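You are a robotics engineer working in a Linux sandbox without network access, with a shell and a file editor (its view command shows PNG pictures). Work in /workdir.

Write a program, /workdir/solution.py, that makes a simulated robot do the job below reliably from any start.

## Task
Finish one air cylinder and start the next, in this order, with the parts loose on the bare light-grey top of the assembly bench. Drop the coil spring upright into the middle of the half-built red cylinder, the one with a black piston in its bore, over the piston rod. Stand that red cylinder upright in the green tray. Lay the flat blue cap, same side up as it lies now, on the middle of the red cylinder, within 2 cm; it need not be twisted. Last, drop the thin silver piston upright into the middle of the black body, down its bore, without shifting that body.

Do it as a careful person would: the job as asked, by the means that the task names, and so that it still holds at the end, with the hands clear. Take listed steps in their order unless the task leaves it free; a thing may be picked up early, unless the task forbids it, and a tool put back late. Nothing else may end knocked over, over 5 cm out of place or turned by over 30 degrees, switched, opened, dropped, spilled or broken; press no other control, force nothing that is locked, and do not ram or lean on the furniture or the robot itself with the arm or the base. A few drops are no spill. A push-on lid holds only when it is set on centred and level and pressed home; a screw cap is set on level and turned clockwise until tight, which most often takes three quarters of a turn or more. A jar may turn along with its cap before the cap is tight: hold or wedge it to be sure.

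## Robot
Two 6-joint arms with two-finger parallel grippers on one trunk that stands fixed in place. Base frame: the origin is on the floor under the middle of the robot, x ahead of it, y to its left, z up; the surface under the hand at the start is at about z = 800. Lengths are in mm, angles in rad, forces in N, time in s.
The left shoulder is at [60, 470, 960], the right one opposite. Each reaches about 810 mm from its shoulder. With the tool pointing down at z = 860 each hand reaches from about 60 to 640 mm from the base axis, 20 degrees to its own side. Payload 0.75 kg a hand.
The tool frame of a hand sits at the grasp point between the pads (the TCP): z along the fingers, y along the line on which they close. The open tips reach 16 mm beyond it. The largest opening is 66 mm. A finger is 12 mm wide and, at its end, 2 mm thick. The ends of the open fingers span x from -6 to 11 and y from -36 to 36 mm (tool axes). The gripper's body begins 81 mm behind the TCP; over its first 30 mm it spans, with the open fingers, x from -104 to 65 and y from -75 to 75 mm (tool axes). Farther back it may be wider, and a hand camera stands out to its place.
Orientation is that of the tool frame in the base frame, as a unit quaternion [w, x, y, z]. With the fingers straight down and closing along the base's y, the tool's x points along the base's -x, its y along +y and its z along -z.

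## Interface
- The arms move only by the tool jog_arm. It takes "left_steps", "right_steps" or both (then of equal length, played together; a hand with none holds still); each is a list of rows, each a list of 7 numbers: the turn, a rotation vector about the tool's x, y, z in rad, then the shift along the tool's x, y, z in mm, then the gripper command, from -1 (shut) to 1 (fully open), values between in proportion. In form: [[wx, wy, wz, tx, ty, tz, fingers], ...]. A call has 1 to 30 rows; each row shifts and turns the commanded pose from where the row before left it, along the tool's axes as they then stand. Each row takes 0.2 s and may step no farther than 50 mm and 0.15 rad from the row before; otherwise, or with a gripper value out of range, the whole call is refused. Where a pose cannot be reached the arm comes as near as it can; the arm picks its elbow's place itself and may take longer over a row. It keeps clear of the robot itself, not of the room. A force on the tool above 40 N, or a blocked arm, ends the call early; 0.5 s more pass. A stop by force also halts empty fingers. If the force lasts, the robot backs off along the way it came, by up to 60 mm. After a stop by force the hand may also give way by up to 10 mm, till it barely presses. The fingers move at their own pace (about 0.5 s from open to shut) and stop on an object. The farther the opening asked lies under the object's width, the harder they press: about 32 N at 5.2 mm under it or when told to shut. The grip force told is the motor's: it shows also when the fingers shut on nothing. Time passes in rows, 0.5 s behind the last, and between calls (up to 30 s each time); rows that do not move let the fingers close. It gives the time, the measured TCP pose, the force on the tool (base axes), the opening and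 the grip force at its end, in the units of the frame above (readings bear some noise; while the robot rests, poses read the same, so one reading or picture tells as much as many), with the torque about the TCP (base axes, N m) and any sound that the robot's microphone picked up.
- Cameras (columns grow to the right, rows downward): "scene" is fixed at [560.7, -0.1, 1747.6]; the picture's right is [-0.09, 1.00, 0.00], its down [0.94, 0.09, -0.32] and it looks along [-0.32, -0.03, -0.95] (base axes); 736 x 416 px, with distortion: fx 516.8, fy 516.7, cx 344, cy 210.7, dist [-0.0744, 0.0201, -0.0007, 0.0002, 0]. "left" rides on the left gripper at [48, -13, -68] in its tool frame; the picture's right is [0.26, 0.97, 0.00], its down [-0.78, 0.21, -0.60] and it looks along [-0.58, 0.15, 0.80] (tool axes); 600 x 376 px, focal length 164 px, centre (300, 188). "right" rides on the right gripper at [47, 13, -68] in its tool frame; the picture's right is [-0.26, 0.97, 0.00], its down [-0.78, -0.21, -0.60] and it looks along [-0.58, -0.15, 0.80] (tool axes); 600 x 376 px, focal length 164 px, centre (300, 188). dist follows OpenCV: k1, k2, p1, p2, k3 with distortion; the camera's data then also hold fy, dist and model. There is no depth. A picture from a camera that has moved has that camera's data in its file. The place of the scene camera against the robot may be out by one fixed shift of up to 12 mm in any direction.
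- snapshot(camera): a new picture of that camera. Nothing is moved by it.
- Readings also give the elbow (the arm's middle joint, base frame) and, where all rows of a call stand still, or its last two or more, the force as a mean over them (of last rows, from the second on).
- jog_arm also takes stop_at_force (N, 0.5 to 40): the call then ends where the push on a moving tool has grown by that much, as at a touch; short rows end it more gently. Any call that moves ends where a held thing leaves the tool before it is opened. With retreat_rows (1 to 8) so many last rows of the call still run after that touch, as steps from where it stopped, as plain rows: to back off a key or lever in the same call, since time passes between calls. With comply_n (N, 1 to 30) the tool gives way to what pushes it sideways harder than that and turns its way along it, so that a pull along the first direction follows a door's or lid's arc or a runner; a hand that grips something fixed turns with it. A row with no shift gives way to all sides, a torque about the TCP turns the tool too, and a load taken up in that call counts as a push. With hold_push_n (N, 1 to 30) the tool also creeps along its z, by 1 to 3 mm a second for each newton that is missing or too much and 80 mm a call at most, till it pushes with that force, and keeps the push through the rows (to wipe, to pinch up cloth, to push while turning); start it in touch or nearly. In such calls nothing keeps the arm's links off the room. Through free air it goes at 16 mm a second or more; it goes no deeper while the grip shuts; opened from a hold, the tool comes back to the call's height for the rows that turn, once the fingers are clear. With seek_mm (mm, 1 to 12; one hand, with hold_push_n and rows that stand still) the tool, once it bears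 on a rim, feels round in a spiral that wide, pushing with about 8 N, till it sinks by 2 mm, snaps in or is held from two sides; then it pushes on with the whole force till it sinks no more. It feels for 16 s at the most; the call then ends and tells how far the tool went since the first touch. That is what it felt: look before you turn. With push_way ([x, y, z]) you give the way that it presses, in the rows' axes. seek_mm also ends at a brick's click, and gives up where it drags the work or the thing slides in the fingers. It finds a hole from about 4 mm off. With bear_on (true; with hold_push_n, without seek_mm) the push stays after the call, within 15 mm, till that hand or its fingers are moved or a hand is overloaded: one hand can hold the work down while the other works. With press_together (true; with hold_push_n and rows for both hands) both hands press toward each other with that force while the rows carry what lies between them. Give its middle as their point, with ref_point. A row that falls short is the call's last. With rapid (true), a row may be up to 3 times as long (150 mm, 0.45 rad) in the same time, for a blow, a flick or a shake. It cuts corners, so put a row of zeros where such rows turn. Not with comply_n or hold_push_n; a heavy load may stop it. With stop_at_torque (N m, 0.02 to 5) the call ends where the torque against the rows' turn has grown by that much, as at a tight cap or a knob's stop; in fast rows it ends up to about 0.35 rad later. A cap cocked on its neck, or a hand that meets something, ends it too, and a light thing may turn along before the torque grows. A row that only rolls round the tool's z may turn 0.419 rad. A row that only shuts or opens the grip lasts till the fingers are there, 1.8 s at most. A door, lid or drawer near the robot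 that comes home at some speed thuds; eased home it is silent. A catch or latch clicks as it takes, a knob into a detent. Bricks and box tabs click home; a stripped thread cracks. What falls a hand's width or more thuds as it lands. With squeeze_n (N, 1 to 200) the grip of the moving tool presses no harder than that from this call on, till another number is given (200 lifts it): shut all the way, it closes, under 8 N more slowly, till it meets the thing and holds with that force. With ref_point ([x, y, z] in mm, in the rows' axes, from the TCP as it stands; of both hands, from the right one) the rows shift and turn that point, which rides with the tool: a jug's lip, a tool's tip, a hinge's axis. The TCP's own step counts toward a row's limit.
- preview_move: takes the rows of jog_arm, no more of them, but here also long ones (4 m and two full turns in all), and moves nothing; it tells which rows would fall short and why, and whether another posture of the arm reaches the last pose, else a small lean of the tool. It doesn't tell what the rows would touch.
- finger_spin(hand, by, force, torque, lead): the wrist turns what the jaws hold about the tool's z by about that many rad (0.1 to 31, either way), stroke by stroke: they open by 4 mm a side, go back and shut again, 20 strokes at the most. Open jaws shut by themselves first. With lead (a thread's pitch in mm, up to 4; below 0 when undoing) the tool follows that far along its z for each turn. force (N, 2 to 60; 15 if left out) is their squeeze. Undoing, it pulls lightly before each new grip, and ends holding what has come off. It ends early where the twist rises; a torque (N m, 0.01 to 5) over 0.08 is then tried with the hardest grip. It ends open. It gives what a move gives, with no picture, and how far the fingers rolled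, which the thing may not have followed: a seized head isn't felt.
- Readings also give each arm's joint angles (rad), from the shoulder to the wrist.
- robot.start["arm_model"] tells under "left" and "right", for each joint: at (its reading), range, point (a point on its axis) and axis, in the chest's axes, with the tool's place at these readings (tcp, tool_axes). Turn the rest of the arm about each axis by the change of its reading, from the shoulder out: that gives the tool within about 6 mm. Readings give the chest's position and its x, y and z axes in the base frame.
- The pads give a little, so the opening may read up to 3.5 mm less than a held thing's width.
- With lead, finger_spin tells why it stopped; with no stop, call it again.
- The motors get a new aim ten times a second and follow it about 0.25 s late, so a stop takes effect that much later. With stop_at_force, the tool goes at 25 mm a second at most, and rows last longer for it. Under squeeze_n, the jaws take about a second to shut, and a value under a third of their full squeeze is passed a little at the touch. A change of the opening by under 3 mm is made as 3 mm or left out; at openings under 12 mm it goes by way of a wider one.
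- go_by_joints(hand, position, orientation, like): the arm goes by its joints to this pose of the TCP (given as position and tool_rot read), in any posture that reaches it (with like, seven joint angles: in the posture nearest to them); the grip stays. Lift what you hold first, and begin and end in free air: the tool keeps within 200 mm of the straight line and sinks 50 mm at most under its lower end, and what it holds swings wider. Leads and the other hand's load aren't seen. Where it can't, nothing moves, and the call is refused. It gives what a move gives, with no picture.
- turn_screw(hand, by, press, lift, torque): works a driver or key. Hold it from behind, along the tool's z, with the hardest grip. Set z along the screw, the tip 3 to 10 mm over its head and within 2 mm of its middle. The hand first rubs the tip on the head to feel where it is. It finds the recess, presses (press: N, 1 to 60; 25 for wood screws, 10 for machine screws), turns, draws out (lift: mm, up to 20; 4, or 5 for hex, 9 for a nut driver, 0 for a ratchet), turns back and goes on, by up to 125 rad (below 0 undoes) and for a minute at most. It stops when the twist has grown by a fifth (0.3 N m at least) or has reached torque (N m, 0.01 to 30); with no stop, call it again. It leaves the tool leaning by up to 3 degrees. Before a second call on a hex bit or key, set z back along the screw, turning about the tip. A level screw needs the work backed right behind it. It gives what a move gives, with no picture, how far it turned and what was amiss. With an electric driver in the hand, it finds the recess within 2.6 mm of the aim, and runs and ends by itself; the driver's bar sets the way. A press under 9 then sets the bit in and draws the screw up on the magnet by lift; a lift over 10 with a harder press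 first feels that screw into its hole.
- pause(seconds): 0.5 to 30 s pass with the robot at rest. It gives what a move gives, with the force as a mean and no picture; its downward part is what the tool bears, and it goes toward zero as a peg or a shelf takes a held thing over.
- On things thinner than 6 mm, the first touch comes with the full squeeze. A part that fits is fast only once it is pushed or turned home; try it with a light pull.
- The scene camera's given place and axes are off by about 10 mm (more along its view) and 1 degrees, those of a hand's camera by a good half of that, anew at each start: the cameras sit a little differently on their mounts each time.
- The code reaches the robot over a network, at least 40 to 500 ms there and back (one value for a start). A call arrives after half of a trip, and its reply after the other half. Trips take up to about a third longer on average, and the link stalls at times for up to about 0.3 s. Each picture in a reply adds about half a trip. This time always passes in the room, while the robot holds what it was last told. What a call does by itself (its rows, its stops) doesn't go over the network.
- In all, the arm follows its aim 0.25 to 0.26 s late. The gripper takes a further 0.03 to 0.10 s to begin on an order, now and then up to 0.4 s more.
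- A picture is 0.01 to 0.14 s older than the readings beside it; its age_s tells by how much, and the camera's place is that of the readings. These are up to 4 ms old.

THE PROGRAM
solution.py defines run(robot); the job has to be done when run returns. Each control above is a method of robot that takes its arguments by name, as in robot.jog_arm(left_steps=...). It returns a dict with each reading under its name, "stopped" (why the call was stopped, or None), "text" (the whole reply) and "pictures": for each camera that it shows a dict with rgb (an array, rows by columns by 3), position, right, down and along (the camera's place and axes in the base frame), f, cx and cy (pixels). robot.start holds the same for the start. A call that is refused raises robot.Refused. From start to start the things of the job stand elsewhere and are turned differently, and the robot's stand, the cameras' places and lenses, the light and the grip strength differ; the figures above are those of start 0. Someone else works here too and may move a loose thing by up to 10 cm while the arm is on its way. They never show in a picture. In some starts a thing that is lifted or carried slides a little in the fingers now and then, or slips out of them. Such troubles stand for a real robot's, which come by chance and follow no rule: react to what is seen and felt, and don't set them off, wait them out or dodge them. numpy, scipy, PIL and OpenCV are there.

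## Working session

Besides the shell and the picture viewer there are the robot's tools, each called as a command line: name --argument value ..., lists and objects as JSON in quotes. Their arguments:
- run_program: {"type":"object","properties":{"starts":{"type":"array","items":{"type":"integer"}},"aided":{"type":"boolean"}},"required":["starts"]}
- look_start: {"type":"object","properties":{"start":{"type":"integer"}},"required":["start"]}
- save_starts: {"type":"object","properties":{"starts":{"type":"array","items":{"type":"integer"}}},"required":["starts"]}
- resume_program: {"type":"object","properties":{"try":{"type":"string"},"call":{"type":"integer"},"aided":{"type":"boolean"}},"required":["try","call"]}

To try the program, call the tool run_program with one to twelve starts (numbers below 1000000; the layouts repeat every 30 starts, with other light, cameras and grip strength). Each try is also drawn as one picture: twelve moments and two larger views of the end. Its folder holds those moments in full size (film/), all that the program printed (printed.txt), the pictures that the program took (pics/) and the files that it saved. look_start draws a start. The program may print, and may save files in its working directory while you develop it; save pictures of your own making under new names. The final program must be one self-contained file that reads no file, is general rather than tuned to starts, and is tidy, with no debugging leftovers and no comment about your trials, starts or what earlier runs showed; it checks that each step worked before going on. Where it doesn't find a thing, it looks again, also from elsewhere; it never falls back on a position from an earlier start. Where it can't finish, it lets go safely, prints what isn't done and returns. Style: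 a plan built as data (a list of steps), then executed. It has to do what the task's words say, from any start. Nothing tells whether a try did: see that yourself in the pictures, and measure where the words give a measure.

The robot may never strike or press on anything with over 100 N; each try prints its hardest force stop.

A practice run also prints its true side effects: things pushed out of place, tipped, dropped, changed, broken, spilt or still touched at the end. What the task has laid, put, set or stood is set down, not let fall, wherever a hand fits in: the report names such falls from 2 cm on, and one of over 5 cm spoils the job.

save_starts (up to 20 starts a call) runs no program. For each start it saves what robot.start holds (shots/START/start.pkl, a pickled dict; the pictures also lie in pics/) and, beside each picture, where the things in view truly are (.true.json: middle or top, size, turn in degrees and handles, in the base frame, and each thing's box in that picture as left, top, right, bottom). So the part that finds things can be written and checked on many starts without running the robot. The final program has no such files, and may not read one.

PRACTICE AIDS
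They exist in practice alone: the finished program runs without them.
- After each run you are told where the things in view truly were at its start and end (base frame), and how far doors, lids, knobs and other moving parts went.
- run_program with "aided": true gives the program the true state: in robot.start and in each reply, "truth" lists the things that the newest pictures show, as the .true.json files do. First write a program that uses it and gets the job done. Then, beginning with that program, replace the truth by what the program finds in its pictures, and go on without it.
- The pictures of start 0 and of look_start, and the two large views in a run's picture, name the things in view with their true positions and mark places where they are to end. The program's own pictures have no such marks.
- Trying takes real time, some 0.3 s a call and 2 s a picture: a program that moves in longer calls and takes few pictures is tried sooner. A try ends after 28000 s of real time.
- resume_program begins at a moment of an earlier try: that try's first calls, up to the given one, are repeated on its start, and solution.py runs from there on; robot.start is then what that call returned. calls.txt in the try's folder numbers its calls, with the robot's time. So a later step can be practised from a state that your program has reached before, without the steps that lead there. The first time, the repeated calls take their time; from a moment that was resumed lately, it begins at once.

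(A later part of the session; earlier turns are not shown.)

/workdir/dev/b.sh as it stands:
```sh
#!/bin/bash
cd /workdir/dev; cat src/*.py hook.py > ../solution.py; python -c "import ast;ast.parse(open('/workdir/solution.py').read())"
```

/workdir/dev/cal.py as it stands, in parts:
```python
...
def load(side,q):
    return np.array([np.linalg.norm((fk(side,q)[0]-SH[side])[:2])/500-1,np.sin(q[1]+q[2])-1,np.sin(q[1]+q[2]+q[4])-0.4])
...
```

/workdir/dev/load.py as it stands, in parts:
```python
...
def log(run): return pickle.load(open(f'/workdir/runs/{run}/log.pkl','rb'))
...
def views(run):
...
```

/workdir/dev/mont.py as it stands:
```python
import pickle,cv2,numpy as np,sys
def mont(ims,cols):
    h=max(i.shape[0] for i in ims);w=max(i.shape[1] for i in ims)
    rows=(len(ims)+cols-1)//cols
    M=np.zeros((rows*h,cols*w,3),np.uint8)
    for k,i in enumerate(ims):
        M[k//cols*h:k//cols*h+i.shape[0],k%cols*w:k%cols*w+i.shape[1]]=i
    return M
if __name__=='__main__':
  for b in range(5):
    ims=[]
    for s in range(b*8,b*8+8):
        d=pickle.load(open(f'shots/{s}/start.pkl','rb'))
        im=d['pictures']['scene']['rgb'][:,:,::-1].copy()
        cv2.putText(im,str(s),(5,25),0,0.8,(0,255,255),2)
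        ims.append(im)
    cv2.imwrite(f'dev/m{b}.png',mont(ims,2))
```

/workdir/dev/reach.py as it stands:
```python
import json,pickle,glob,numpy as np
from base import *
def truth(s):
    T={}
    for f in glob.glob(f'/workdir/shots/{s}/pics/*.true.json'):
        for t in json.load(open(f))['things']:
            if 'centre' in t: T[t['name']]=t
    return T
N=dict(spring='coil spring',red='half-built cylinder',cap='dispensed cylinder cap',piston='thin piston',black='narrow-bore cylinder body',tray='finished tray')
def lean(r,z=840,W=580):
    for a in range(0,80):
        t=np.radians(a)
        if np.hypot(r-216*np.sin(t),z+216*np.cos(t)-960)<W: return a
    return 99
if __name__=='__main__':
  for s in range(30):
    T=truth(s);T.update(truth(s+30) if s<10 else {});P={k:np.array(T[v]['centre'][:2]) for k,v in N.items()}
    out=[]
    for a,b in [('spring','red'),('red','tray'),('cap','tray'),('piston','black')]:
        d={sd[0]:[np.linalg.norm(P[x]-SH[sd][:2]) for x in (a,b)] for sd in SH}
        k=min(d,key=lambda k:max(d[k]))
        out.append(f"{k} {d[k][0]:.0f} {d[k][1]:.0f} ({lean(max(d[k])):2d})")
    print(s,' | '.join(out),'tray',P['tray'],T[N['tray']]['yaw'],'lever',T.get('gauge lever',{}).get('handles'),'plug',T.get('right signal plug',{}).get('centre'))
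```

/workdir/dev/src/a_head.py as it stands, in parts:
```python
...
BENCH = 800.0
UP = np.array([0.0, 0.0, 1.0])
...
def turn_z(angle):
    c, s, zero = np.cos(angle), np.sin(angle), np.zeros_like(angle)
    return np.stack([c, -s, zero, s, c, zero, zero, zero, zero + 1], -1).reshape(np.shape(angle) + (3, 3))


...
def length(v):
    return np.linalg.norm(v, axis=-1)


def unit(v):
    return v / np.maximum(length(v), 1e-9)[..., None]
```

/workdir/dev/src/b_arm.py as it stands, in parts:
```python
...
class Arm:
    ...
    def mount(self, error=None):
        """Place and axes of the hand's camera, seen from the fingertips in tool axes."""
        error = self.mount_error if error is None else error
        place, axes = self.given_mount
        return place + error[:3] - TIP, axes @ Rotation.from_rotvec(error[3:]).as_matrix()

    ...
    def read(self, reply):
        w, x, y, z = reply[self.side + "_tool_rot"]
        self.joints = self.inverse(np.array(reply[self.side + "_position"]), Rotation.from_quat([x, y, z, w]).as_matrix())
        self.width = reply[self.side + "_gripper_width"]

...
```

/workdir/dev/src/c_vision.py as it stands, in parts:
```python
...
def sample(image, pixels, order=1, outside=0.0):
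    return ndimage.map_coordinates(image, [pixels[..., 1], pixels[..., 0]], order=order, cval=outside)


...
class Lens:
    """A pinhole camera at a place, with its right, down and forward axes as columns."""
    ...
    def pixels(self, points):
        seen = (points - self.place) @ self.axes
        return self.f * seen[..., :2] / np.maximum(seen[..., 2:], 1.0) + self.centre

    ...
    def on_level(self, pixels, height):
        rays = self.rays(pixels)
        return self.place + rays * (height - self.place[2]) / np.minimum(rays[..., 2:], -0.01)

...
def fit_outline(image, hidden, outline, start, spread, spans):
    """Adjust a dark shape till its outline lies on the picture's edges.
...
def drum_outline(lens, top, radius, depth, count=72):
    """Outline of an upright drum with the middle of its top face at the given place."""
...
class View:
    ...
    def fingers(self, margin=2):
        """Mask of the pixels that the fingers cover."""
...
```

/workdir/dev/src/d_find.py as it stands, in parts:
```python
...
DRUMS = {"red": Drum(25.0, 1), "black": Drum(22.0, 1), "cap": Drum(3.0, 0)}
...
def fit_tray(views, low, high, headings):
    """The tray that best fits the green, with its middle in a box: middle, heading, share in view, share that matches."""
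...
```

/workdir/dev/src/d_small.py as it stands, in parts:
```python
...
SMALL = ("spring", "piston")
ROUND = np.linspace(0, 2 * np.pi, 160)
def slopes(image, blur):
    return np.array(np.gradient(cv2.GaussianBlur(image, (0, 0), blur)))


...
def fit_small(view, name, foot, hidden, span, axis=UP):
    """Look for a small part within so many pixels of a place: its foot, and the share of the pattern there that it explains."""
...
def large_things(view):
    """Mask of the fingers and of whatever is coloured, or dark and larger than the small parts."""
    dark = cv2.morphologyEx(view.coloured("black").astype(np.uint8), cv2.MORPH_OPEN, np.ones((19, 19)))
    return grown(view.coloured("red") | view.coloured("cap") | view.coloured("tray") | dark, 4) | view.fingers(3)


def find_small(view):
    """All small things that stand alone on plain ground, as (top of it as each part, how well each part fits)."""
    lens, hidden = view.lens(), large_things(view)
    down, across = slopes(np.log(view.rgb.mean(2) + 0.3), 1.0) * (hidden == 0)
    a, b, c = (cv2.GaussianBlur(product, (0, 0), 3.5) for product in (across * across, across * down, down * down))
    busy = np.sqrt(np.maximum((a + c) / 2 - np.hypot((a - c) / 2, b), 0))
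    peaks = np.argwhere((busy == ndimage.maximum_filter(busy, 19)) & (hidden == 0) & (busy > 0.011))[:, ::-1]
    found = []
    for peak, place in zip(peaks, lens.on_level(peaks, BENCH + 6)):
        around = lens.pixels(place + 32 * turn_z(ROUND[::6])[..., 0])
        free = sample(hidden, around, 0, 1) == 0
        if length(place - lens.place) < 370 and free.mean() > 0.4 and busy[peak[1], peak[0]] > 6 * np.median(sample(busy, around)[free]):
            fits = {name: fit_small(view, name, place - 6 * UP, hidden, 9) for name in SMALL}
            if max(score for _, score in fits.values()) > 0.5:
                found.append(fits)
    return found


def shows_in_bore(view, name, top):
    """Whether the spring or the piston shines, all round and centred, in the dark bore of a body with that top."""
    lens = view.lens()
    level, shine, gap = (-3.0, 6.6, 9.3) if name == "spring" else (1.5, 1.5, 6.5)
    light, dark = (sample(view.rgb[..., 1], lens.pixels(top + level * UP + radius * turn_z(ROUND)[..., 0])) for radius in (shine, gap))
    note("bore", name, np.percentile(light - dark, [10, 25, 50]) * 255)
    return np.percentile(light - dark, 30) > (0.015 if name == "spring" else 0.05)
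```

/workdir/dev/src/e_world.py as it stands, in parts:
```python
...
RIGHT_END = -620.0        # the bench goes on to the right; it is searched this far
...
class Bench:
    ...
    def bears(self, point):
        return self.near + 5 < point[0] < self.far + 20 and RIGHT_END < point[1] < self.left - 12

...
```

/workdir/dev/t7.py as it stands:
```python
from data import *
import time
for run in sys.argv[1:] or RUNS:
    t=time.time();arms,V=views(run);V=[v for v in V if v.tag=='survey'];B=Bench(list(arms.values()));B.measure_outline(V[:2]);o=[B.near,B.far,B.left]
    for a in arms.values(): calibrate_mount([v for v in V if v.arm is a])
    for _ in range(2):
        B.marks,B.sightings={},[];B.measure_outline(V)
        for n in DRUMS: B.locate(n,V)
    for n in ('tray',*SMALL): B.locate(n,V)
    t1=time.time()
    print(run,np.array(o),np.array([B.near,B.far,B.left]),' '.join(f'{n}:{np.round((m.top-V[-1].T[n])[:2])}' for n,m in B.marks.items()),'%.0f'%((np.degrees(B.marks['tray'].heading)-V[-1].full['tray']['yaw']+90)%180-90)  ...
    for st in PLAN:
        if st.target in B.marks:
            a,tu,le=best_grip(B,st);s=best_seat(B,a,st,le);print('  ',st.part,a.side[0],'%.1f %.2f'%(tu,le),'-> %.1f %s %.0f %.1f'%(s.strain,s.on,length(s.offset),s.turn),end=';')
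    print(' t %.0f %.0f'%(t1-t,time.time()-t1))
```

```bash
cd /workdir/dev; python - <<'EOF'
p='src/d_small.py';s=open(p).read()
a=s.index('def find_small');b=s.index('def shows_in_bore')
s=s[:a]+'''def find_small(view):
    """All small things that stand alone on plain, light ground: for each, the fits of both small parts."""
    lens, hidden, grey = view.lens(), large_things(view), view.rgb.mean(2)
    down, across = slopes(np.log(grey + 0.3), 1.0) * (hidden == 0)
    a, b, c = (cv2.GaussianBlur(product, (0, 0), 3.5) for product in (across * across, across * down, down * down))
    busy = np.sqrt(np.maximum((a + c) / 2 - np.hypot((a - c) / 2, b), 0))
    peaks = np.argwhere((busy == ndimage.maximum_filter(busy, 19)) & (hidden == 0) & (busy > 0.011))[:, ::-1]
    found = []
    for (column, row), place in zip(peaks, lens.on_level(peaks, BENCH + 6)):
        around = lens.pixels(place + 32 * turn_z(ROUND)[..., 0])
        around = around[sample(hidden, around, 0, 1) == 0]
        if length(place - lens.place) > 370 or len(around) < 0.4 * len(ROUND):
            continue
        dim, light = np.percentile(sample(grey, around), [45, 90])
        if dim > 0.8 * light and busy[row, column] > 6 * np.median(sample(busy, around)):
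            fits = {name: fit_small(view, name, place - 6 * UP, hidden, 9) for name in SMALL}
            if max(score for _, score in fits.values()) > 0.5:
                found.append(fits)
    return found


'''+s[b:]
open(p,'w').write(s)
p='src/e_world.py';s=open(p).read()
s=s.replace("self.near + 5 < point[0] < self.far + 20 and RIGHT_END < point[1] < self.left - 12","self.near + 10 < point[0] < self.far + 20 and RIGHT_END < point[1] < self.left - 15")
open(p,'w').write(s)
EOF
python t7.py | grep -v '^  '; ./b.sh
```

```text
013_start0 [244. 582. 402.] [237. 571. 401.] red:[-2. -2.] black:[-2. -2.] cap:[-2. -2.] tray:[-2. -6.] spring:[-2. -2.] piston:[-1. -1.] -1
013_start2 [221. 558. 351.] [242. 572. 352.] red:[-1.  0.] black:[ 0. -0.] cap:[-1. -0.] spring:[-0. -1.] piston:[1. 1.] None
013_start5 [239. 574. 370.] [236. 566. 402.] red:[-5. -3.] black:[-5. -3.] cap:[-5. -2.] tray:[-4. -2.] spring:[-5. -3.] piston:[-15. 246.] -0
013_start10 [232. 576. 410.] [248. 576. 406.] red:[8. 4.] black:[7. 4.] cap:[9. 4.] tray:[14.  6.] spring:[8. 3.] piston:[7. 4.] -0
013_start15 [224. 544. 350.] [244. 574. 354.] red:[2. 0.] black:[1. 1.] cap:[ 2. -0.] spring:[ 3. -0.] piston:[2. 0.] None
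013_start18 [287. 612. 413.] [290. 618. 402.] red:[-2. -1.] black:[-2. -1.] cap:[-1. -1.] tray:[-1. -2.] spring:[-2. -1.] piston:[-1. -1.] -0
010_start8 [234. 592. 186.] [234. 582. 208.] red:[-5.  4.] black:[-7.  3.] cap:[-5.  2.] tray:[-3.  1.] spring:[-6.  3.] piston:[-7.  3.] 1
```

run_program --starts '[40,41,42,43]' --aided true

```text
start 40: the program ran to its end; ended at 405 s after 302 calls; force stops 0; side effects: none; picture: runs/014_start40/film.png
truly, at the start (base frame, mm): coil spring middle [399.0, 26.0, 807.0], turned -42.0 degrees; half-built cylinder middle [475.0, -53.0, 812.0], turned -90.0 degrees; finished tray top [548.0, -263.0, 803.0], turned -88.0 degrees; dispensed cylinder cap middle [412.0, -176.0, 804.0], turned 46.0 degrees; thin piston middle [383.0, 191.0, 810.0], turned -164.0 degrees; narrow-bore cylinder body middle [421.0, 100.0, 811.0], turned 11.0 degrees; wide piston middle [475.0, -53.0, 813.0], turned -105.0 degrees; finished tray middle [548.0, -263.0, 807.0], turned -88.0 degrees; gauge lever middle [657.0, -322.0, 940.0], turned to -0.0 degrees (shut 0.0, open 55.0)
truly, at the end (base frame, mm): coil spring middle [552.0, -257.0, 819.0], turned -95.0 degrees; half-built cylinder middle [552.0, -259.0, 816.0], turned -117.0 degrees; finished tray top [548.0, -263.0, 803.0], turned -88.0 degrees; dispensed cylinder cap middle [412.0, -176.0, 804.0], turned 46.0 degrees; thin piston middle [383.0, 191.0, 810.0], turned -164.0 degrees; narrow-bore cylinder body middle [421.0, 100.0, 811.0], turned 11.0 degrees; finished tray middle [548.0, -263.0, 807.0], turned -88.0 degrees; wide piston middle [552.0, -259.0, 817.0], turned -132.0 degrees; gauge lever middle [657.0, -322.0, 940.0], turned to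 -0.0 degrees (shut 0.0, open 55.0); leak tester guard middle [716.0, -480.0, 867.0], turned to 0.0 degrees (shut 0.0, open 100.0); gauge zero key middle [710.0, -367.0, 961.0], slid to -0.0 (shut 0.0, open 3.0); gauge foot middle [708.0, -357.0, 848.0], slid to -0.0 (shut 0.0, open 58.0)
truly, parts that move: gauge lever turns from 0 (shut) to 55 (open) degrees: -0 at the start, -0 to -0 on the way, -0 at the end; right plug front thumb screw turns from 0 (shut) to 270 (open) degrees: 0 at the start, 0 to 0 on the way, 0 at the end; gauge zero key slides from 0 (shut) to 3 (open) mm: -0 at the start, -0 to -0 on the way, -0 at the end; gauge foot slides from 0 (shut) to 58 (open) mm: -0 at the start, -0 to -0 on the way, -0 at the end; leak tester guard turns from 0 (shut) to 100 (open) degrees: 0 at the start, 0 to 0 on the way, 0 at the end; right plug rear thumb screw turns from 0 (shut) to 270 (open) degrees: 0 at the start, 0 to 0 on the way, 0 at the end; spring shuttle slides from 0 (shut) to 76 (open) mm: 0 at the start, 0 to 0 on the way, 0 at the end
Trying again to drop the coil spring into the red cylinder: the spring part was not at its place.
Trying again to stand the red cylinder in the green tray: the red part does not sit as it should.
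Trying again to stand the red cylinder in the green tray: the red part was not at its place.
Trying again to stand the red cylinder in the green tray: the red part was not at its place.
Trying again to stand the red cylinder in the green tray: the red part was not at its place.
Trying again to stand the red cylinder in the green tray: the red part was not at its place.
Trying again to stand the red cylinder in the green tray: the red part was not at its place.
Trying again to stand the red cylinder in the green tray: the red part was not at its place.
Trying again to stand the red cylinder in the green tray: the red part was not at its place.
Traceback (most recent call last):
  File "solution.py", line 1100, in run
    _run(_Rec(robot))
    ~~~~^^^^^^^^^^^^^
  File "solution.py", line 1076, in run
    job.carry_out(step)
    ~~~~~~~~~~~~~^^^^^^
  File "solution.py", line 1069, in carry_out
    raise Trouble("too many attempts")
<run_path>.Trouble: too many attempts

calls 303 pics 96 cpu 33

start 41: the program ran to its end; ended at 805 s after 397 calls; force stops 0; side effects: none; picture: runs/014_start41/film.png
truly, at the start (base frame, mm): coil spring middle [546.0, 204.0, 807.0], turned -25.0 degrees; half-built cylinder middle [475.0, 83.0, 812.0], turned -90.0 degrees; finished tray top [496.0, -171.0, 803.0], turned -61.0 degrees; dispensed cylinder cap middle [353.0, 118.0, 804.0], turned 14.0 degrees; thin piston middle [331.0, 221.0, 810.0], turned -129.0 degrees; narrow-bore cylinder body middle [459.0, 165.0, 811.0], turned -117.0 degrees; finished tray middle [496.0, -171.0, 807.0], turned -61.0 degrees; wide piston middle [475.0, 83.0, 813.0], turned -105.0 degrees; right signal plug middle [707.0, -38.0, 851.0], turned -90.0 degrees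; gauge lever middle [657.0, -322.0, 940.0], turned to -0.0 degrees (shut 0.0, open 55.0); left plug front thumb screw middle [684.0, 317.0, 860.0], turned to 0.0 degrees (shut 0.0, open 270.0); right signal cable middle [741.0, -11.0, 862.0]; left signal plug middle [707.0, 317.0, 851.0], turned -90.0 degrees
truly, at the end (base frame, mm): coil spring middle [504.0, -165.0, 819.0], turned -62.0 degrees; half-built cylinder middle [506.0, -167.0, 816.0], turned -114.0 degrees; finished tray top [496.0, -171.0, 803.0], turned -61.0 degrees; dispensed cylinder cap middle [353.0, 118.0, 804.0], turned 14.0 degrees; thin piston middle [331.0, 221.0, 810.0], turned -129.0 degrees; narrow-bore cylinder body middle [459.0, 165.0, 811.0], turned -117.0 degrees; left plug front thumb screw middle [684.0, 317.0, 860.0], turned to 0.0 degrees (shut 0.0, open 270.0); left signal plug middle [707.0, 317.0, 851.0], turned -90.0 degrees; left plug rear thumb screw middle [730.0, 317.0, 860.0], turned to 0.0 degrees (shut 0.0, open 270.0); left signal cable middle [740.0, 351.0, 858.0]; wide piston middle [505.0, -166.0, 817.0], turned -128.0 degrees; right signal plug middle [707.0, -38.0, 851.0], turned -90.0 degrees; wide-bore cylinder body middle [697.0, 515.0, 981.0], turned -78.0 degrees; finished tray middle [496.0, -171.0, 807.0], turned -61.0 degrees; right signal cable middle [741.0, -11.0, 862.0]; gauge lever middle [657.0, -322.0, 940.0], turned to -0.0 degrees (shut 0.0, open 55.0)
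truly, parts that move: gauge lever turns from 0 (shut) to 55 (open) degrees: -0 at the start, -0 to -0 on the way, -0 at the end; left plug front thumb screw turns from 0 (shut) to 270 (open) degrees: 0 at the start, 0 to 0 on the way, 0 at the end; left plug rear thumb screw turns from 0 (shut) to 270 (open) degrees: 0 at the start, 0 to 0 on the way, 0 at the end; right plug front thumb screw turns from 0 (shut) to 270 (open) degrees: 0 at the start, 0 to 0 on the way, 0 at the end; right plug rear thumb screw turns from 0 (shut) to 270 (open) degrees: 0 at the start, 0 to 0 on the way, 0 at the end; gauge foot slides from 0 (shut) to 58 (open) mm: -0 at the start, -0 to -0 on the way, -0 at the end; leak tester guard turns from 0 (shut) to 100 (open) degrees: 0 at the start, 0 to 0 on the way, 0 at the end; test key slides from 0 (shut) to 3 (open) mm: -0 at the start, -0 to -0 on the way, -0 at the end
Trying again to stand the red cylinder in the green tray: the red part does not sit as it should.
Trying again to stand the red cylinder in the green tray: the red part is nowhere to be seen.
Trying again to stand the red cylinder in the green tray: the red part is nowhere to be seen.
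Trying again to stand the red cylinder in the green tray: the red part is nowhere to be seen.
Trying again to stand the red cylinder in the green tray: the red part is nowhere to be seen.
Trying again to stand the red cylinder in the green tray: the red part is nowhere to be seen.
Trying again to stand the red cylinder in the green tray: the red part is nowhere to be seen.
Trying again to stand the red cylinder in the green tray: the red part is nowhere to be seen.
Traceback (most recent call last):
  File "solution.py", line 1100, in run
    _run(_Rec(robot))
    ~~~~^^^^^^^^^^^^^
  File "solution.py", line 1076, in run
    job.carry_out(step)
    ~~~~~~~~~~~~~^^^^^^
  File "solution.py", line 1069, in carry_out
    raise Trouble("too many attempts")
<run_path>.Trouble: too many attempts

calls 398 pics 137 cpu 30

start 42: the program ran to its end; ended at 632 s after 351 calls; force stops 0; side effects: none; picture: runs/014_start42/film.png
truly, at the start (base frame, mm): coil spring middle [444.0, -32.0, 807.0], turned -50.0 degrees; half-built cylinder middle [337.0, -23.0, 812.0], turned -90.0 degrees; finished tray top [470.0, -304.0, 803.0], turned 106.0 degrees; dispensed cylinder cap middle [336.0, -209.0, 804.0], turned 139.0 degrees; thin piston middle [354.0, 154.0, 810.0], turned -41.0 degrees; narrow-bore cylinder body middle [310.0, 84.0, 811.0], turned -131.0 degrees; wide piston middle [337.0, -23.0, 813.0], turned -105.0 degrees; finished tray middle [470.0, -304.0, 807.0], turned 106.0 degrees; right plug front thumb screw middle [684.0, -38.0, 860.0], turned to 0.0 degrees (shut 0.0, open 270.0); gauge lever middle [657.0, -323.0, 940.0], turned to -0.0 degrees (shut 0.0, open 55.0); right signal plug middle [707.0, -38.0, 851.0], turned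 -90.0 degrees; right signal cable middle [741.0, -11.0, 862.0]; left plug front thumb screw middle [684.0, 317.0, 860.0], turned to 0.0 degrees (shut 0.0, open 270.0)
truly, at the end (base frame, mm): coil spring middle [476.0, -306.0, 819.0], turned -73.0 degrees; half-built cylinder middle [475.0, -304.0, 816.0], turned -125.0 degrees; finished tray top [471.0, -304.0, 803.0], turned 106.0 degrees; dispensed cylinder cap middle [336.0, -209.0, 804.0], turned 139.0 degrees; thin piston middle [354.0, 154.0, 810.0], turned -41.0 degrees; narrow-bore cylinder body middle [310.0, 84.0, 811.0], turned -131.0 degrees; wide piston middle [475.0, -305.0, 817.0], turned -139.0 degrees; finished tray middle [471.0, -304.0, 807.0], turned 106.0 degrees; gauge lever middle [657.0, -323.0, 940.0], turned to -0.0 degrees (shut 0.0, open 55.0); gauge foot middle [708.0, -357.0, 848.0], slid to -0.0 (shut 0.0, open 58.0); leak tester guard middle [716.0, -480.0, 867.0], turned to 0.0 degrees (shut 0.0, open 100.0); right plug front thumb screw middle [684.0, -38.0, 860.0], turned to 0.0 degrees (shut 0.0, open 270.0); test key middle [706.0, -540.0, 845.0], slid to -0.0 (shut 0.0, open 3.0); right signal plug middle [707.0, -38.0, 851.0], turned -90.0 degrees
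truly, parts that move: right plug front thumb screw turns from 0 (shut) to 270 (open) degrees: 0 at the start, 0 to 0 on the way, 0 at the end; gauge lever turns from 0 (shut) to 55 (open) degrees: -0 at the start, -0 to -0 on the way, -0 at the end; left plug front thumb screw turns from 0 (shut) to 270 (open) degrees: 0 at the start, 0 to 0 on the way, 0 at the end; gauge foot slides from 0 (shut) to 58 (open) mm: -0 at the start, -0 to -0 on the way, -0 at the end; leak tester guard turns from 0 (shut) to 100 (open) degrees: 0 at the start, 0 to 0 on the way, 0 at the end; test key slides from 0 (shut) to 3 (open) mm: -0 at the start, -0 to -0 on the way, -0 at the end; parts scale tare button slides from 0 (shut) to 2 (open) mm: -0 at the start, -0 to -0 on the way, -0 at the end
Trying again to stand the red cylinder in the green tray: the red part does not sit as it should.
Trying again to stand the red cylinder in the green tray: the red part is nowhere to be seen.
Trying again to stand the red cylinder in the green tray: the red part is nowhere to be seen.
Trying again to stand the red cylinder in the green tray: the red part is nowhere to be seen.
Trying again to stand the red cylinder in the green tray: the red part is nowhere to be seen.
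Trying again to stand the red cylinder in the green tray: the red part is nowhere to be seen.
Trying again to stand the red cylinder in the green tray: the red part is nowhere to be seen.
Trying again to stand the red cylinder in the green tray: the red part is nowhere to be seen.
Traceback (most recent call last):
  File "solution.py", line 1100, in run
    _run(_Rec(robot))
    ~~~~^^^^^^^^^^^^^
  File "solution.py", line 1076, in run
    job.carry_out(step)
    ~~~~~~~~~~~~~^^^^^^
  File "solution.py", line 1069, in carry_out
    raise Trouble("too many attempts")
<run_path>.Trouble: too many attempts

calls 352 pics 115 cpu 26

start 43: the program ran to its end; ended at 421 s after 320 calls; force stops 0; side effects: none; picture: runs/014_start43/film.png
truly, at the start (base frame, mm): coil spring middle [599.0, 35.0, 807.0], turned -101.0 degrees; half-built cylinder middle [525.0, 24.0, 812.0], turned -90.0 degrees; finished tray top [590.0, -155.0, 803.0], turned -90.0 degrees; dispensed cylinder cap middle [484.0, -150.0, 804.0], turned -100.0 degrees; thin piston middle [342.0, 136.0, 810.0], turned 156.0 degrees; narrow-bore cylinder body middle [442.0, 216.0, 811.0], turned -40.0 degrees; wide piston middle [525.0, 24.0, 813.0], turned -105.0 degrees; finished tray middle [590.0, -155.0, 807.0], turned -90.0 degrees
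truly, at the end (base frame, mm): coil spring middle [600.0, -158.0, 819.0], turned -105.0 degrees; half-built cylinder middle [600.0, -156.0, 816.0], turned -99.0 degrees; finished tray top [590.0, -155.0, 803.0], turned -90.0 degrees; dispensed cylinder cap middle [484.0, -150.0, 804.0], turned -100.0 degrees; thin piston middle [342.0, 136.0, 810.0], turned 156.0 degrees; narrow-bore cylinder body middle [442.0, 216.0, 811.0], turned -40.0 degrees; wide piston middle [600.0, -157.0, 817.0], turned -115.0 degrees; finished tray middle [590.0, -155.0, 807.0], turned -90.0 degrees; gauge lever middle [707.0, -322.0, 940.0], turned to -0.0 degrees (shut 0.0, open 55.0); gauge foot middle [758.0, -357.0, 848.0], slid to -0.0 (shut 0.0, open 58.0); gauge zero key middle [761.0, -367.0, 961.0], slid to -0.0 (shut 0.0, open 3.0); leak tester guard middle [766.0, -480.0, 867.0], turned to 0.0 degrees (shut 0.0, open 100.0); right plug front thumb screw middle [734.0, -38.0, 860.0], turned to 0.0 degrees (shut 0.0, open 270.0); right signal plug middle [757.0, -38.0, 851.0], turned -90.0 degrees; test key middle [756.0, -540.0, 845.0], slid to -0.0 (shut 0.0, open 3.0); cap feed key middle [905.0, -440.0, 865.0], slid to -0.0 (shut 0.0, open 3.0)
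truly, parts that move: right plug front thumb screw turns from 0 (shut) to 270 (open) degrees: 0 at the start, 0 to 0 on the way, 0 at the end; gauge lever turns from 0 (shut) to 55 (open) degrees: -0 at the start, -0 to -0 on the way, -0 at the end; gauge zero key slides from 0 (shut) to 3 (open) mm: -0 at the start, -0 to -0 on the way, -0 at the end; gauge foot slides from 0 (shut) to 58 (open) mm: -0 at the start, -0 to -0 on the way, -0 at the end; leak tester guard turns from 0 (shut) to 100 (open) degrees: 0 at the start, 0 to 0 on the way, 0 at the end; test key slides from 0 (shut) to 3 (open) mm: -0 at the start, -0 to -0 on the way, -0 at the end; cap feed key slides from 0 (shut) to 3 (open) mm: -0 at the start, -0 to -0 on the way, -0 at the end
Trying again to stand the red cylinder in the green tray: the red part does not sit as it should.
Trying again to stand the red cylinder in the green tray: the red part was not at its place.
Trying again to stand the red cylinder in the green tray: the red part was not at its place.
Trying again to stand the red cylinder in the green tray: the red part was not at its place.
Trying again to stand the red cylinder in the green tray: the red part was not at its place.
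Trying again to stand the red cylinder in the green tray: the red part was not at its place.
Trying again to stand the red cylinder in the green tray: the red part was not at its place.
Trying again to stand the red cylinder in the green tray: the red part was not at its place.
Traceback (most recent call last):
  File "solution.py", line 1100, in run
    _run(_Rec(robot))
    ~~~~^^^^^^^^^^^^^
  File "solution.py", line 1076, in run
    job.carry_out(step)
    ~~~~~~~~~~~~~^^^^^^
  File "solution.py", line 1069, in carry_out
    raise Trouble("too many attempts")
<run_path>.Trouble: too many attempts

calls 321 pics 109 cpu 30
```

```bash
cd /workdir/dev; cat > sn.py <<'EOF'
from load import *
import re
# sn.py regex cols scale half runs...
pat,cols,sc,h=sys.argv[1],int(sys.argv[2]),float(sys.argv[3]),int(sys.argv[4]);ims=[]
for run in sys.argv[5:]:
    arms,V=views(run)
    for e in log(run):
        if e[:2]==('note','mount'): arms[e[2]].mount_error=e[3]
    for i,v in enumerate(V):
        if re.search(pat,f'{i} {v.tag}'):
            c=Lens(v.picture,*v.arm.mount()).pixels(np.zeros(3)).round()
            im=cv2.resize(cv2.getRectSubPix(v.picture['rgb'][:,:,::-1].copy(),(2*h+1,2*h+1),(c[0],c[1]-h//4)),None,fx=sc,fy=sc,interpolation=cv2.INTER_CUBIC) if h else cv2.resize(v.picture['rgb'][:,:,::-1],None,fx=sc,fy=sc,interpolation=cv2.INTER_AREA)
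            cv2.putText(im,f'{run.split("start")[1]}:{i} {v.arm.side[0]} {v.tag}',(3,14),0,0.45,(0,255,255),1);ims.append(im)
cv2.imwrite('a.png',mont(ims[:64],cols))
EOF
python sn.py 'red[5679A]' 5 1.6 80 014_start40 014_start41 014_start42
```

```text
(no output)
```

View /workdir/dev/a.png

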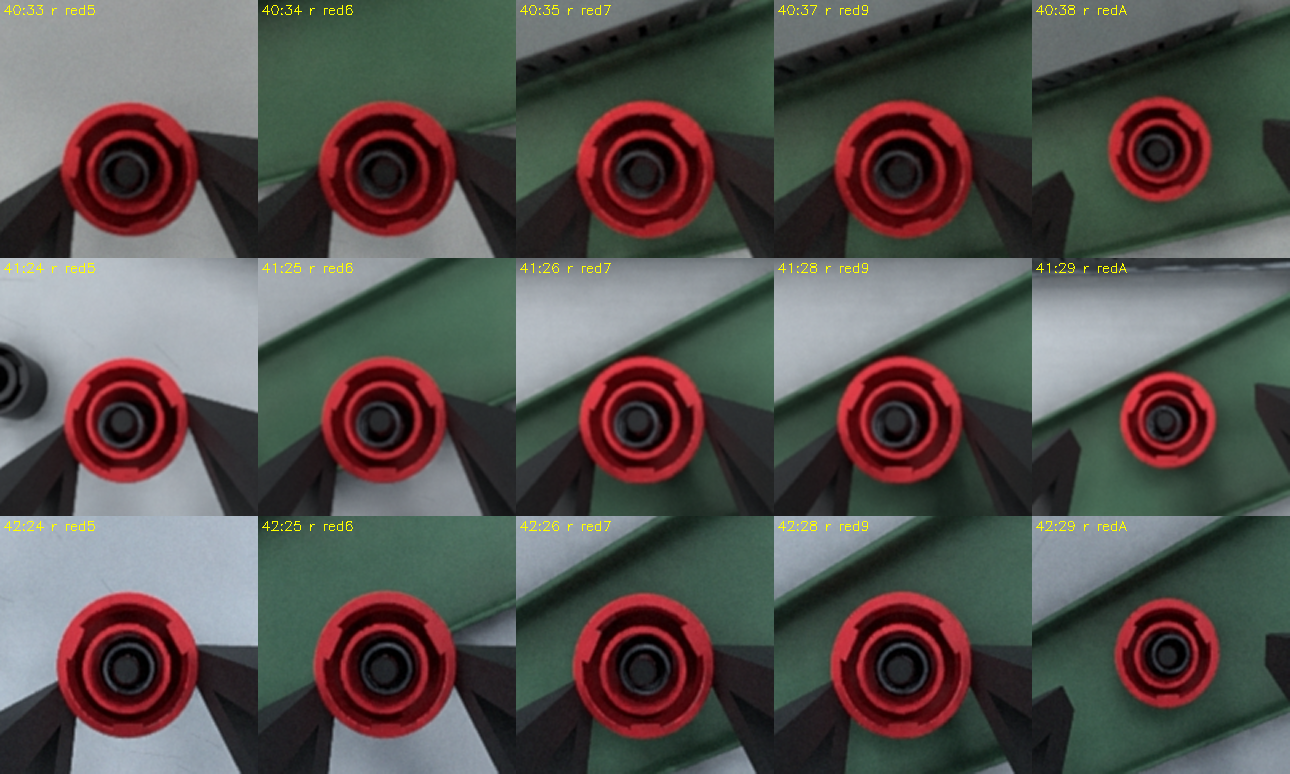

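```bash
cd /workdir/dev; cat > data.py <<'EOF'
from load import *
import copy
HEIGHT = dict(spring=14, piston=21, red=25, black=22, cap=8, tray=3)
def calibrated(run):
    """views with the arm errors as they were right after each look; v.E[name] = true foot mapped into the program's frame"""
    arms,V=views(run);L=log(run);S=[e for e in L if e[:2]==('note','state')]
    first=next(i for i,s in enumerate(S) if s[3])
    tops=S[first][3];names=[n for n in tops if n in DRUMS];T0={}
    for v in V[:first]: T0.update(v.T)
    e=np.array([complex(*tops[n][:2]) for n in names]);t=np.array([complex(*T0[n][:2]) for n in names])
    r=np.sum((e-e.mean())*np.conj(t-t.mean()));r/=abs(r)
    for i,v in enumerate(V):
        s=S[max(min(i,len(S)-1),first)];v.arm=copy.copy(v.arm);v.arm.errors,v.arm.mount_error=s[2][v.arm.side];v.marks,v.tops=s[3],s[4]
        v.E={}
        for n in v.T:
            z=e.mean()+r*(complex(*v.T[n][:2])-t.mean());v.E[n]=np.array([z.real,z.imag,v.full[n]['foot_top_z'][0]])
    return V
RUNS=['013_start0','013_start2','013_start5','013_start10','013_start15','013_start18','010_start8']
def runs(*pats): return [p.split('/')[-1] for pat in pats for p in sorted(glob.glob(f'/workdir/runs/{pat}' + ('' if '_' in pat else '_*')),key=lambda p:int(p.split('start')[1]))]
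EOF
cat > e1.py <<'EOF'
from data import *
IM={'G2.2':lambda r,c:r[...,1 if c==0 else 0]**2.2,'lin':lambda r,c:r[...,1]**2.2-r[...,c]**2.2,'gam':lambda r,c:r[...,1]-r[...,c],'half':lambda r,c:r[...,1]-0.5*r[...,c],'ratio':lambda r,c:(r[...,1]-r[...,c])/(r[...,1]+r[...,c]+0.1)}
R={}
for run in runs('014')+['010_start8']:
    for v in calibrated(run)[:62]:
        for n,c in (('red',0),('cap',2)):
            if n not in v.E: continue
            top=v.E[n]+HEIGHT[n]*UP;L=v.lens();d=length(top-L.place);z=round(v.E[n][2])
            if z not in ((800,803) if n=='red' else (800,826)) or d>350 or (n=='red' and length((v.E['cap']-top)[:2])<60): continue
            h=v.fingers()
            if sample(h,drum_outline(L,top,24,DRUMS[n].depth)[0],0,1).mean()>0.1: continue
            ref=None
            for k,f in IM.items():
                t,vis,m=fit_outline(f(v.rgb,c),h,lambda p:drum_outline(L,p,20,DRUMS[n].depth),top,[30]*3,(6,3,1.5,1.5))
                u=unit(top-L.place);al=(t-top)@u
                if ref is None: ref=t
                R.setdefault((n,z,d<170,k),[]).append((m,al/(d/100)**2,length(np.cross(t-ref,u))/(d/100)))
for k in sorted(R): x=np.array(R[k]);print(k,len(x),'match',np.percentile(x[:,0],[0,10,50]),'depth %.2f sd %.2f'%(np.median(x[:,1]),x[:,1].std()),'lat %.2f'%np.median(x[:,2]))
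EOF
python e1.py
cat > e2.py <<'EOF'
from data import *
import load
for run in runs('014'):
    V=calibrated(run);v=[v for v in V if v.tag=='red6'][0];t=v.E['tray'][:2];h=np.radians(v.full['tray']['yaw']);out=[]
    for H in (14,28):
        load.TRAY_HEIGHT=H
        for W in (V[:10],[v]):
            top,hd,vis,m=fit_tray(W,t-21,t+21,h+np.arange(-3,4)*0.04);out.append(f'{(top[:2]-t)@turn_z(h)[:2,:2]} {vis:.2f} {m:.2f}')
    print(run,' | '.join(out))
EOF
python e2.py
```

```text
('cap', 800, np.False_, 'G2.2') 85 match [0.54 0.85 1.  ] depth -0.24 sd 1.25 lat 0.00
('cap', 800, np.False_, 'gam') 85 match [0.68 0.85 1.  ] depth 1.02 sd 0.39 lat 0.17
('cap', 800, np.False_, 'half') 85 match [0.83 0.88 1.  ] depth 0.47 sd 0.27 lat 0.02
('cap', 800, np.False_, 'lin') 85 match [0.76 0.81 0.86] depth 1.38 sd 1.03 lat 0.67
('cap', 800, np.False_, 'ratio') 85 match [0.82 0.89 1.  ] depth 0.90 sd 0.34 lat 0.03
('cap', 800, np.True_, 'G2.2') 7 match [0.97 0.99 1.  ] depth -0.35 sd 0.28 lat 0.00
('cap', 800, np.True_, 'gam') 7 match [1. 1. 1.] depth 0.59 sd 0.42 lat 0.17
('cap', 800, np.True_, 'half') 7 match [1. 1. 1.] depth 0.31 sd 0.30 lat 0.05
('cap', 800, np.True_, 'lin') 7 match [0.65 0.66 0.83] depth 0.76 sd 0.19 lat 0.74
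('cap', 800, np.True_, 'ratio') 7 match [1. 1. 1.] depth 0.53 sd 0.33 lat 0.05
('red', 800, np.False_, 'G2.2') 20 match [0.99 0.99 1.  ] depth 0.57 sd 0.08 lat 0.00
('red', 800, np.False_, 'gam') 20 match [0.94 0.98 1.  ] depth 0.77 sd 0.19 lat 0.13
('red', 800, np.False_, 'half') 20 match [1. 1. 1.] depth 0.83 sd 0.21 lat 0.03
('red', 800, np.False_, 'lin') 20 match [0.56 0.87 1.  ] depth -0.56 sd 1.79 lat 0.07
('red', 800, np.False_, 'ratio') 20 match [0.62 0.68 0.81] depth 2.89 sd 1.09 lat 0.43
('red', 800, np.True_, 'G2.2') 29 match [0.81 0.87 0.99] depth 0.34 sd 0.33 lat 0.00
('red', 800, np.True_, 'gam') 29 match [0.4  0.72 1.  ] depth 0.92 sd 1.38 lat 0.13
('red', 800, np.True_, 'half') 29 match [0.79 0.86 1.  ] depth 0.92 sd 0.33 lat 0.06
('red', 800, np.True_, 'lin') 29 match [0.46 0.67 0.94] depth 0.50 sd 2.24 lat 0.25
('red', 800, np.True_, 'ratio') 29 match [0.5  0.82 1.  ] depth 1.11 sd 1.05 lat 0.04
014_start40 [0.1 3. ] 0.99 0.95 | [0. 0.] 0.79 0.98 | [-3.1  -2.89] 0.99 0.97 | [0. 0.] 0.78 0.99
014_start41 [4.08 1.17] 0.99 0.97 | [1.45 2.62] 0.75 0.93 | [-4.08 -1.17] 1.00 0.99 | [ 2.62 -1.45] 0.74 0.96
014_start42 [0. 0.] 0.99 0.99 | [ 2.06 -3.71] 0.69 0.98 | [6.59 1.23] 0.98 0.99 | [-0.83 -2.88] 0.65 0.98
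014_start43 [0. 6.] 1.00 0.94 | [-3.  9.] 0.80 0.93 | [-0. -3.] 1.00 0.96 | [0. 6.] 0.80 0.95
```

```bash
cd /workdir/dev; sed -i 's/(800,803) if/(803,804) if/; s/else (800,826)/else (826,827)/' e1.py; python e1.py; cat > notes.py <<'EOF'
from data import *
import re
# notes.py regex runs
for run in runs(*sys.argv[2:]):
    print(run);n=0
    for e in log(run):
        if e[0]!='note': n+=1
        elif e[1]!='state' and re.search(sys.argv[1],' '.join(str(x) for x in e[1:3] if isinstance(x,str))): print('  ',n,*[('%.2f'%x if isinstance(x,float) else x) for x in e[1:]])
EOF
python notes.py 'gate|end|load|seen (spring|tray)' 014_start41 014_start40
```

```text
('red', 804, np.False_, 'G2.2') 27 match [0.32 0.44 0.69] depth 2.16 sd 1.93 lat 0.00
('red', 804, np.False_, 'gam') 27 match [0.47 0.97 1.  ] depth -0.02 sd 1.02 lat 0.73
('red', 804, np.False_, 'half') 27 match [0.65 0.73 0.86] depth -0.07 sd 0.74 lat 0.68
('red', 804, np.False_, 'lin') 27 match [0.42 0.56 1.  ] depth 0.29 sd 3.49 lat 0.65
('red', 804, np.False_, 'ratio') 27 match [0.67 0.77 0.89] depth -0.46 sd 1.29 lat 0.79
('red', 804, np.True_, 'G2.2') 18 match [0.25 0.3  0.46] depth 5.08 sd 4.68 lat 0.00
('red', 804, np.True_, 'gam') 18 match [0.46 0.7  0.87] depth 0.05 sd 1.46 lat 1.72
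('red', 804, np.True_, 'half') 18 match [0.67 0.68 0.89] depth -0.10 sd 0.97 lat 1.66
('red', 804, np.True_, 'lin') 18 match [0.62 0.67 0.83] depth 1.48 sd 0.99 lat 1.68
('red', 804, np.True_, 'ratio') 18 match [0.69 0.77 0.92] depth -1.96 sd 1.24 lat 1.67
014_start41
   36 seen spring [0.32 0.38 0.  ] 0.88 0.88
   40 seen spring [-0.05  0.24  0.  ] 0.89 0.89
   46 seen spring [-0.01 -0.03  0.  ] 0.86 0.86
   53 load ('spring', array([-3.07,  0.  ,  8.07]), array([ 0.34,  0.  , -0.94]), np.float64(0.3500000000000001))
   74 gate [-0.41 -0.48 -0.15]
   83 end [-0.71  0.22 -0.28]
   113 load ('red', array([-9.11,  0.  , 10.74]), array([ 0.64,  0.  , -0.77]), np.float64(0.7000000000000002))
   118 seen tray [3. 0. 0.] 0.76 0.91
   130 gate [ 1.71 -0.1   0.43]
   139 end [-2.27 -0.76 -3.47]
014_start40
   34 seen spring [ 4.28 10.12  0.  ] 0.03 0.03
   40 seen spring [-0.6   0.23  0.  ] 0.81 0.81
   44 seen spring [0.22 0.05 0.  ] 0.88 0.88
   48 seen spring [-0.09  0.24  0.  ] 0.75 0.75
   56 load ('spring', array([-4.05,  0.  ,  7.96]), array([ 0.38,  0.  , -0.92]), np.float64(0.40000000000000013))
   74 gate [ 0.61  1.91 -0.22]
   89 gate [-0.54 -1.02 -0.07]
   102 gate [ 0.52  1.35 -0.35]
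   117 gate [0.15 0.71 0.58]
   128 end [ 0.65 -0.05  0.72]
   158 load ('red', array([-4.39, -0.  , 11.87]), array([ 0.34,  0.  , -0.94]), np.float64(0.3500000000000001))
   163 seen tray [-3.  0.  0.] 0.80 0.97
   175 gate [0.36 0.62 0.67]
   184 end [-2.21 -0.83 -2.82]
```

```bash
cd /workdir/dev; python - <<'EOF'
s=open('e1.py').read()
import re
s=re.sub(r"IM=.*\n","IM={g:(lambda r,c,g=g:np.maximum(r[...,1]-(0.3 if c==0 else 0.4)*r[...,c]+0.1,0)**g) for g in (1,1.5,2.2)}\n",s,1)
s=s.replace('(803,804) if','(800,804) if').replace('else (826,827)','else (800,826,827)')
open('e1.py','w').write(s)
EOF
python e1.py; cat > gaps.py <<'EOF'
from data import *
# gaps.py run from to
run=sys.argv[1];n=0;out=[]
for e in log(run):
    if e[0]!='note':
        n+=1
        if e[0]=='go_by_joints' and out: print(' '.join(out));out=[]
        if e[0]=='snapshot' and out: out.append('LOOK')
    elif e[1]=='gap' and int(sys.argv[2])<=n<=int(sys.argv[3]): out.append('(%.1f %.1f %.1f)'%tuple(e[2]))
print(' '.join(out))
EOF
python gaps.py 014_start40 57 130
```

```text
('cap', 800, np.False_, 1) 85 match [0.83 0.88 1.  ] depth 0.39 sd 0.27 lat 0.00
('cap', 800, np.False_, 1.5) 85 match [0.83 0.88 1.  ] depth 0.02 sd 0.21 lat 0.01
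('cap', 800, np.False_, 2.2) 85 match [0.82 0.88 1.  ] depth -0.42 sd 0.25 lat 0.02
('cap', 800, np.True_, 1) 7 match [1. 1. 1.] depth 0.25 sd 0.29 lat 0.00
('cap', 800, np.True_, 1.5) 7 match [0.99 0.99 1.  ] depth -0.07 sd 0.28 lat 0.02
('cap', 800, np.True_, 2.2) 7 match [0.99 0.99 1.  ] depth -0.45 sd 0.26 lat 0.04
('red', 800, np.False_, 1) 20 match [0.92 0.97 1.  ] depth 0.91 sd 0.29 lat 0.00
('red', 800, np.False_, 1.5) 20 match [0.99 1.   1.  ] depth 0.63 sd 0.13 lat 0.03
('red', 800, np.False_, 2.2) 20 match [0.99 1.   1.  ] depth 0.32 sd 0.20 lat 0.06
('red', 800, np.True_, 1) 29 match [0.81 0.84 1.  ] depth 0.93 sd 0.35 lat 0.00
('red', 800, np.True_, 1.5) 29 match [0.81 0.89 1.  ] depth 0.39 sd 0.33 lat 0.02
('red', 800, np.True_, 2.2) 29 match [0.82 0.9  1.  ] depth -0.27 sd 0.42 lat 0.04
('red', 804, np.False_, 1) 27 match [0.6  0.65 0.69] depth 0.43 sd 1.76 lat 0.00
('red', 804, np.False_, 1.5) 27 match [0.62 0.68 0.74] depth -0.33 sd 1.17 lat 0.12
('red', 804, np.False_, 2.2) 27 match [0.62 0.7  0.79] depth -1.14 sd 1.04 lat 0.22
('red', 804, np.True_, 1) 18 match [0.4  0.65 0.77] depth 0.02 sd 2.06 lat 0.00
('red', 804, np.True_, 1.5) 18 match [0.6  0.68 0.79] depth -1.52 sd 1.24 lat 0.09
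('red', 804, np.True_, 2.2) 18 match [0.68 0.75 0.82] depth -2.63 sd 1.18 lat 0.29
(-0.2 1.2 -6.3) (-0.1 -0.0 -5.5) (0.8 -0.7 -3.8) (0.6 -0.7 -3.0) (0.3 -0.8 -2.4) (0.0 -1.0 -1.7) (0.2 0.3 -0.1) LOOK (0.2 -0.1 -6.1) (0.9 0.6 -3.0) (1.5 0.7 -0.2) LOOK
(2.4 0.7 -2.1) (2.3 0.7 -1.9) (2.5 -1.2 0.7) LOOK (2.5 -1.3 -5.3) (0.6 -1.4 -5.0) (0.1 0.5 -4.9) (-0.4 0.5 -4.6) (-0.1 0.6 -3.7) (-0.4 0.2 -3.4) (-0.4 -0.1 -3.4) (-0.6 0.1 -2.6) (-0.8 0.1 -1.6) (-1.0 -0.1 -0.1) LOOK
(-1.0 -0.4 -5.3) (0.2 -0.5 -3.4) (0.1 -0.3 -3.0) (-0.3 0.1 -2.8) (0.3 -0.1 -1.4) (0.3 -0.1 -1.1) (0.2 0.3 -0.4) LOOK (-0.1 0.2 -6.4) (0.4 0.0 -2.6) (0.3 -0.1 -2.1) (0.7 0.3 -0.3) LOOK
(-0.4 0.5 -3.1) (-0.4 0.5 -2.7) (0.6 0.2 -1.0) (0.8 0.1 -0.5) (0.8 -0.6 -0.0) LOOK (0.6 -0.8 -6.0) (0.4 -1.0 -5.8) (-0.2 -1.0 -5.6) (0.3 -0.6 -4.6) (0.6 -0.3 -3.2) (0.9 0.4 -0.4) (0.5 0.6 -0.4) (0.6 0.3 0.6) LOOK (0.6 0.4 -7.4) (0.3 0.5 -7.3) (0.1 0.5 -7.1) (-0.2 0.6 -6.1) (-0.1 -0.5 -5.0) (-0.2 -0.6 -4.5) (-0.1 -0.6 -3.6) (-0.2 0.7 -2.2) (0.1 0.7 -1.4) (0.0 0.6 -1.1) (0.0 0.7 -0.7) (0.4 -0.5 0.7) LOOK LOOK LOOK
<stdin>:3: DeprecationWarning: 'count' is passed as positional argument
```

```bash
cd /workdir/dev; python - <<'EOF'
s=open('e1.py').read()
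import re
s=re.sub(r"IM=.*\n","IM={(k,fl):(lambda r,c,k=k,fl=fl:np.maximum(r[...,1]-k*r[...,c]+fl,0.02)**1.5) for k in (0.5,0.7,1) for fl in (.08,.14,.22)}\n",s,count=1)
s=s.replace("(('red',0),('cap',2))","(('red',0),)").replace("d<170","'near' if d<170 else 'far'")
open('e1.py','w').write(s)
EOF
python e1.py
```

```text
('red', 800, 'far', (0.5, 0.08)) 20 match [1. 1. 1.] depth 0.30 sd 0.27 lat 0.00
('red', 800, 'far', (0.5, 0.14)) 20 match [1. 1. 1.] depth 0.46 sd 0.20 lat 0.01
('red', 800, 'far', (0.5, 0.22)) 20 match [1. 1. 1.] depth 0.55 sd 0.17 lat 0.02
('red', 800, 'far', (0.7, 0.08)) 20 match [0.97 1.   1.  ] depth -0.42 sd 0.52 lat 0.08
('red', 800, 'far', (0.7, 0.14)) 20 match [0.99 1.   1.  ] depth -0.06 sd 0.43 lat 0.07
('red', 800, 'far', (0.7, 0.22)) 20 match [1. 1. 1.] depth 0.24 sd 0.33 lat 0.05
('red', 800, 'far', (1, 0.08)) 20 match [0.89 0.94 0.99] depth -2.22 sd 0.87 lat 0.18
('red', 800, 'far', (1, 0.14)) 20 match [0.93 0.94 0.97] depth -1.52 sd 0.74 lat 0.18
('red', 800, 'far', (1, 0.22)) 20 match [0.93 0.94 0.99] depth -0.90 sd 0.65 lat 0.18
('red', 800, 'near', (0.5, 0.08)) 29 match [0.85 0.92 1.  ] depth -0.55 sd 0.46 lat 0.00
('red', 800, 'near', (0.5, 0.14)) 29 match [0.82 0.9  1.  ] depth -0.16 sd 0.39 lat 0.01
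('red', 800, 'near', (0.5, 0.22)) 29 match [0.81 0.89 1.  ] depth 0.20 sd 0.35 lat 0.03
('red', 800, 'near', (0.7, 0.08)) 29 match [0.92 0.96 1.  ] depth -1.83 sd 0.66 lat 0.05
('red', 800, 'near', (0.7, 0.14)) 29 match [0.88 0.96 1.  ] depth -1.24 sd 0.58 lat 0.05
('red', 800, 'near', (0.7, 0.22)) 29 match [0.83 0.93 1.  ] depth -0.59 sd 0.48 lat 0.04
('red', 800, 'near', (1, 0.08)) 29 match [0.97 1.   1.  ] depth -3.94 sd 0.90 lat 0.08
('red', 800, 'near', (1, 0.14)) 29 match [0.93 0.98 1.  ] depth -3.09 sd 0.82 lat 0.10
('red', 800, 'near', (1, 0.22)) 29 match [0.9  0.97 1.  ] depth -2.28 sd 0.74 lat 0.11
('red', 804, 'far', (0.5, 0.08)) 27 match [0.67 0.76 0.88] depth -1.07 sd 0.87 lat 0.00
('red', 804, 'far', (0.5, 0.14)) 27 match [0.65 0.77 0.88] depth -0.75 sd 0.90 lat 0.03
('red', 804, 'far', (0.5, 0.22)) 27 match [0.67 0.76 0.86] depth -0.57 sd 0.86 lat 0.06
('red', 804, 'far', (0.7, 0.08)) 27 match [0.72 0.8  0.88] depth -1.73 sd 0.95 lat 0.06
('red', 804, 'far', (0.7, 0.14)) 27 match [0.72 0.8  0.9 ] depth -1.27 sd 0.87 lat 0.05
('red', 804, 'far', (0.7, 0.22)) 27 match [0.74 0.82 0.94] depth -0.87 sd 0.79 lat 0.06
('red', 804, 'far', (1, 0.08)) 27 match [0.78 0.83 0.9 ] depth -2.54 sd 1.08 lat 0.08
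('red', 804, 'far', (1, 0.14)) 27 match [0.81 0.84 0.9 ] depth -2.05 sd 0.96 lat 0.08
('red', 804, 'far', (1, 0.22)) 27 match [0.81 0.85 0.92] depth -1.53 sd 0.87 lat 0.06
('red', 804, 'near', (0.5, 0.08)) 18 match [0.76 0.79 0.9 ] depth -2.45 sd 1.19 lat 0.00
('red', 804, 'near', (0.5, 0.14)) 18 match [0.72 0.77 0.9 ] depth -1.79 sd 1.14 lat 0.03
('red', 804, 'near', (0.5, 0.22)) 18 match [0.68 0.72 0.9 ] depth -1.30 sd 1.11 lat 0.07
('red', 804, 'near', (0.7, 0.08)) 18 match [0.85 0.89 0.95] depth -3.45 sd 1.33 lat 0.04
('red', 804, 'near', (0.7, 0.14)) 18 match [0.82 0.83 0.93] depth -2.79 sd 1.26 lat 0.04
('red', 804, 'near', (0.7, 0.22)) 18 match [0.74 0.78 0.91] depth -1.94 sd 1.18 lat 0.05
('red', 804, 'near', (1, 0.08)) 18 match [0.89 0.91 0.99] depth -4.56 sd 1.42 lat 0.07
('red', 804, 'near', (1, 0.14)) 18 match [0.88 0.9  0.97] depth -3.89 sd 1.42 lat 0.10
('red', 804, 'near', (1, 0.22)) 18 match [0.81 0.86 0.98] depth -3.11 sd 1.35 lat 0.06
```

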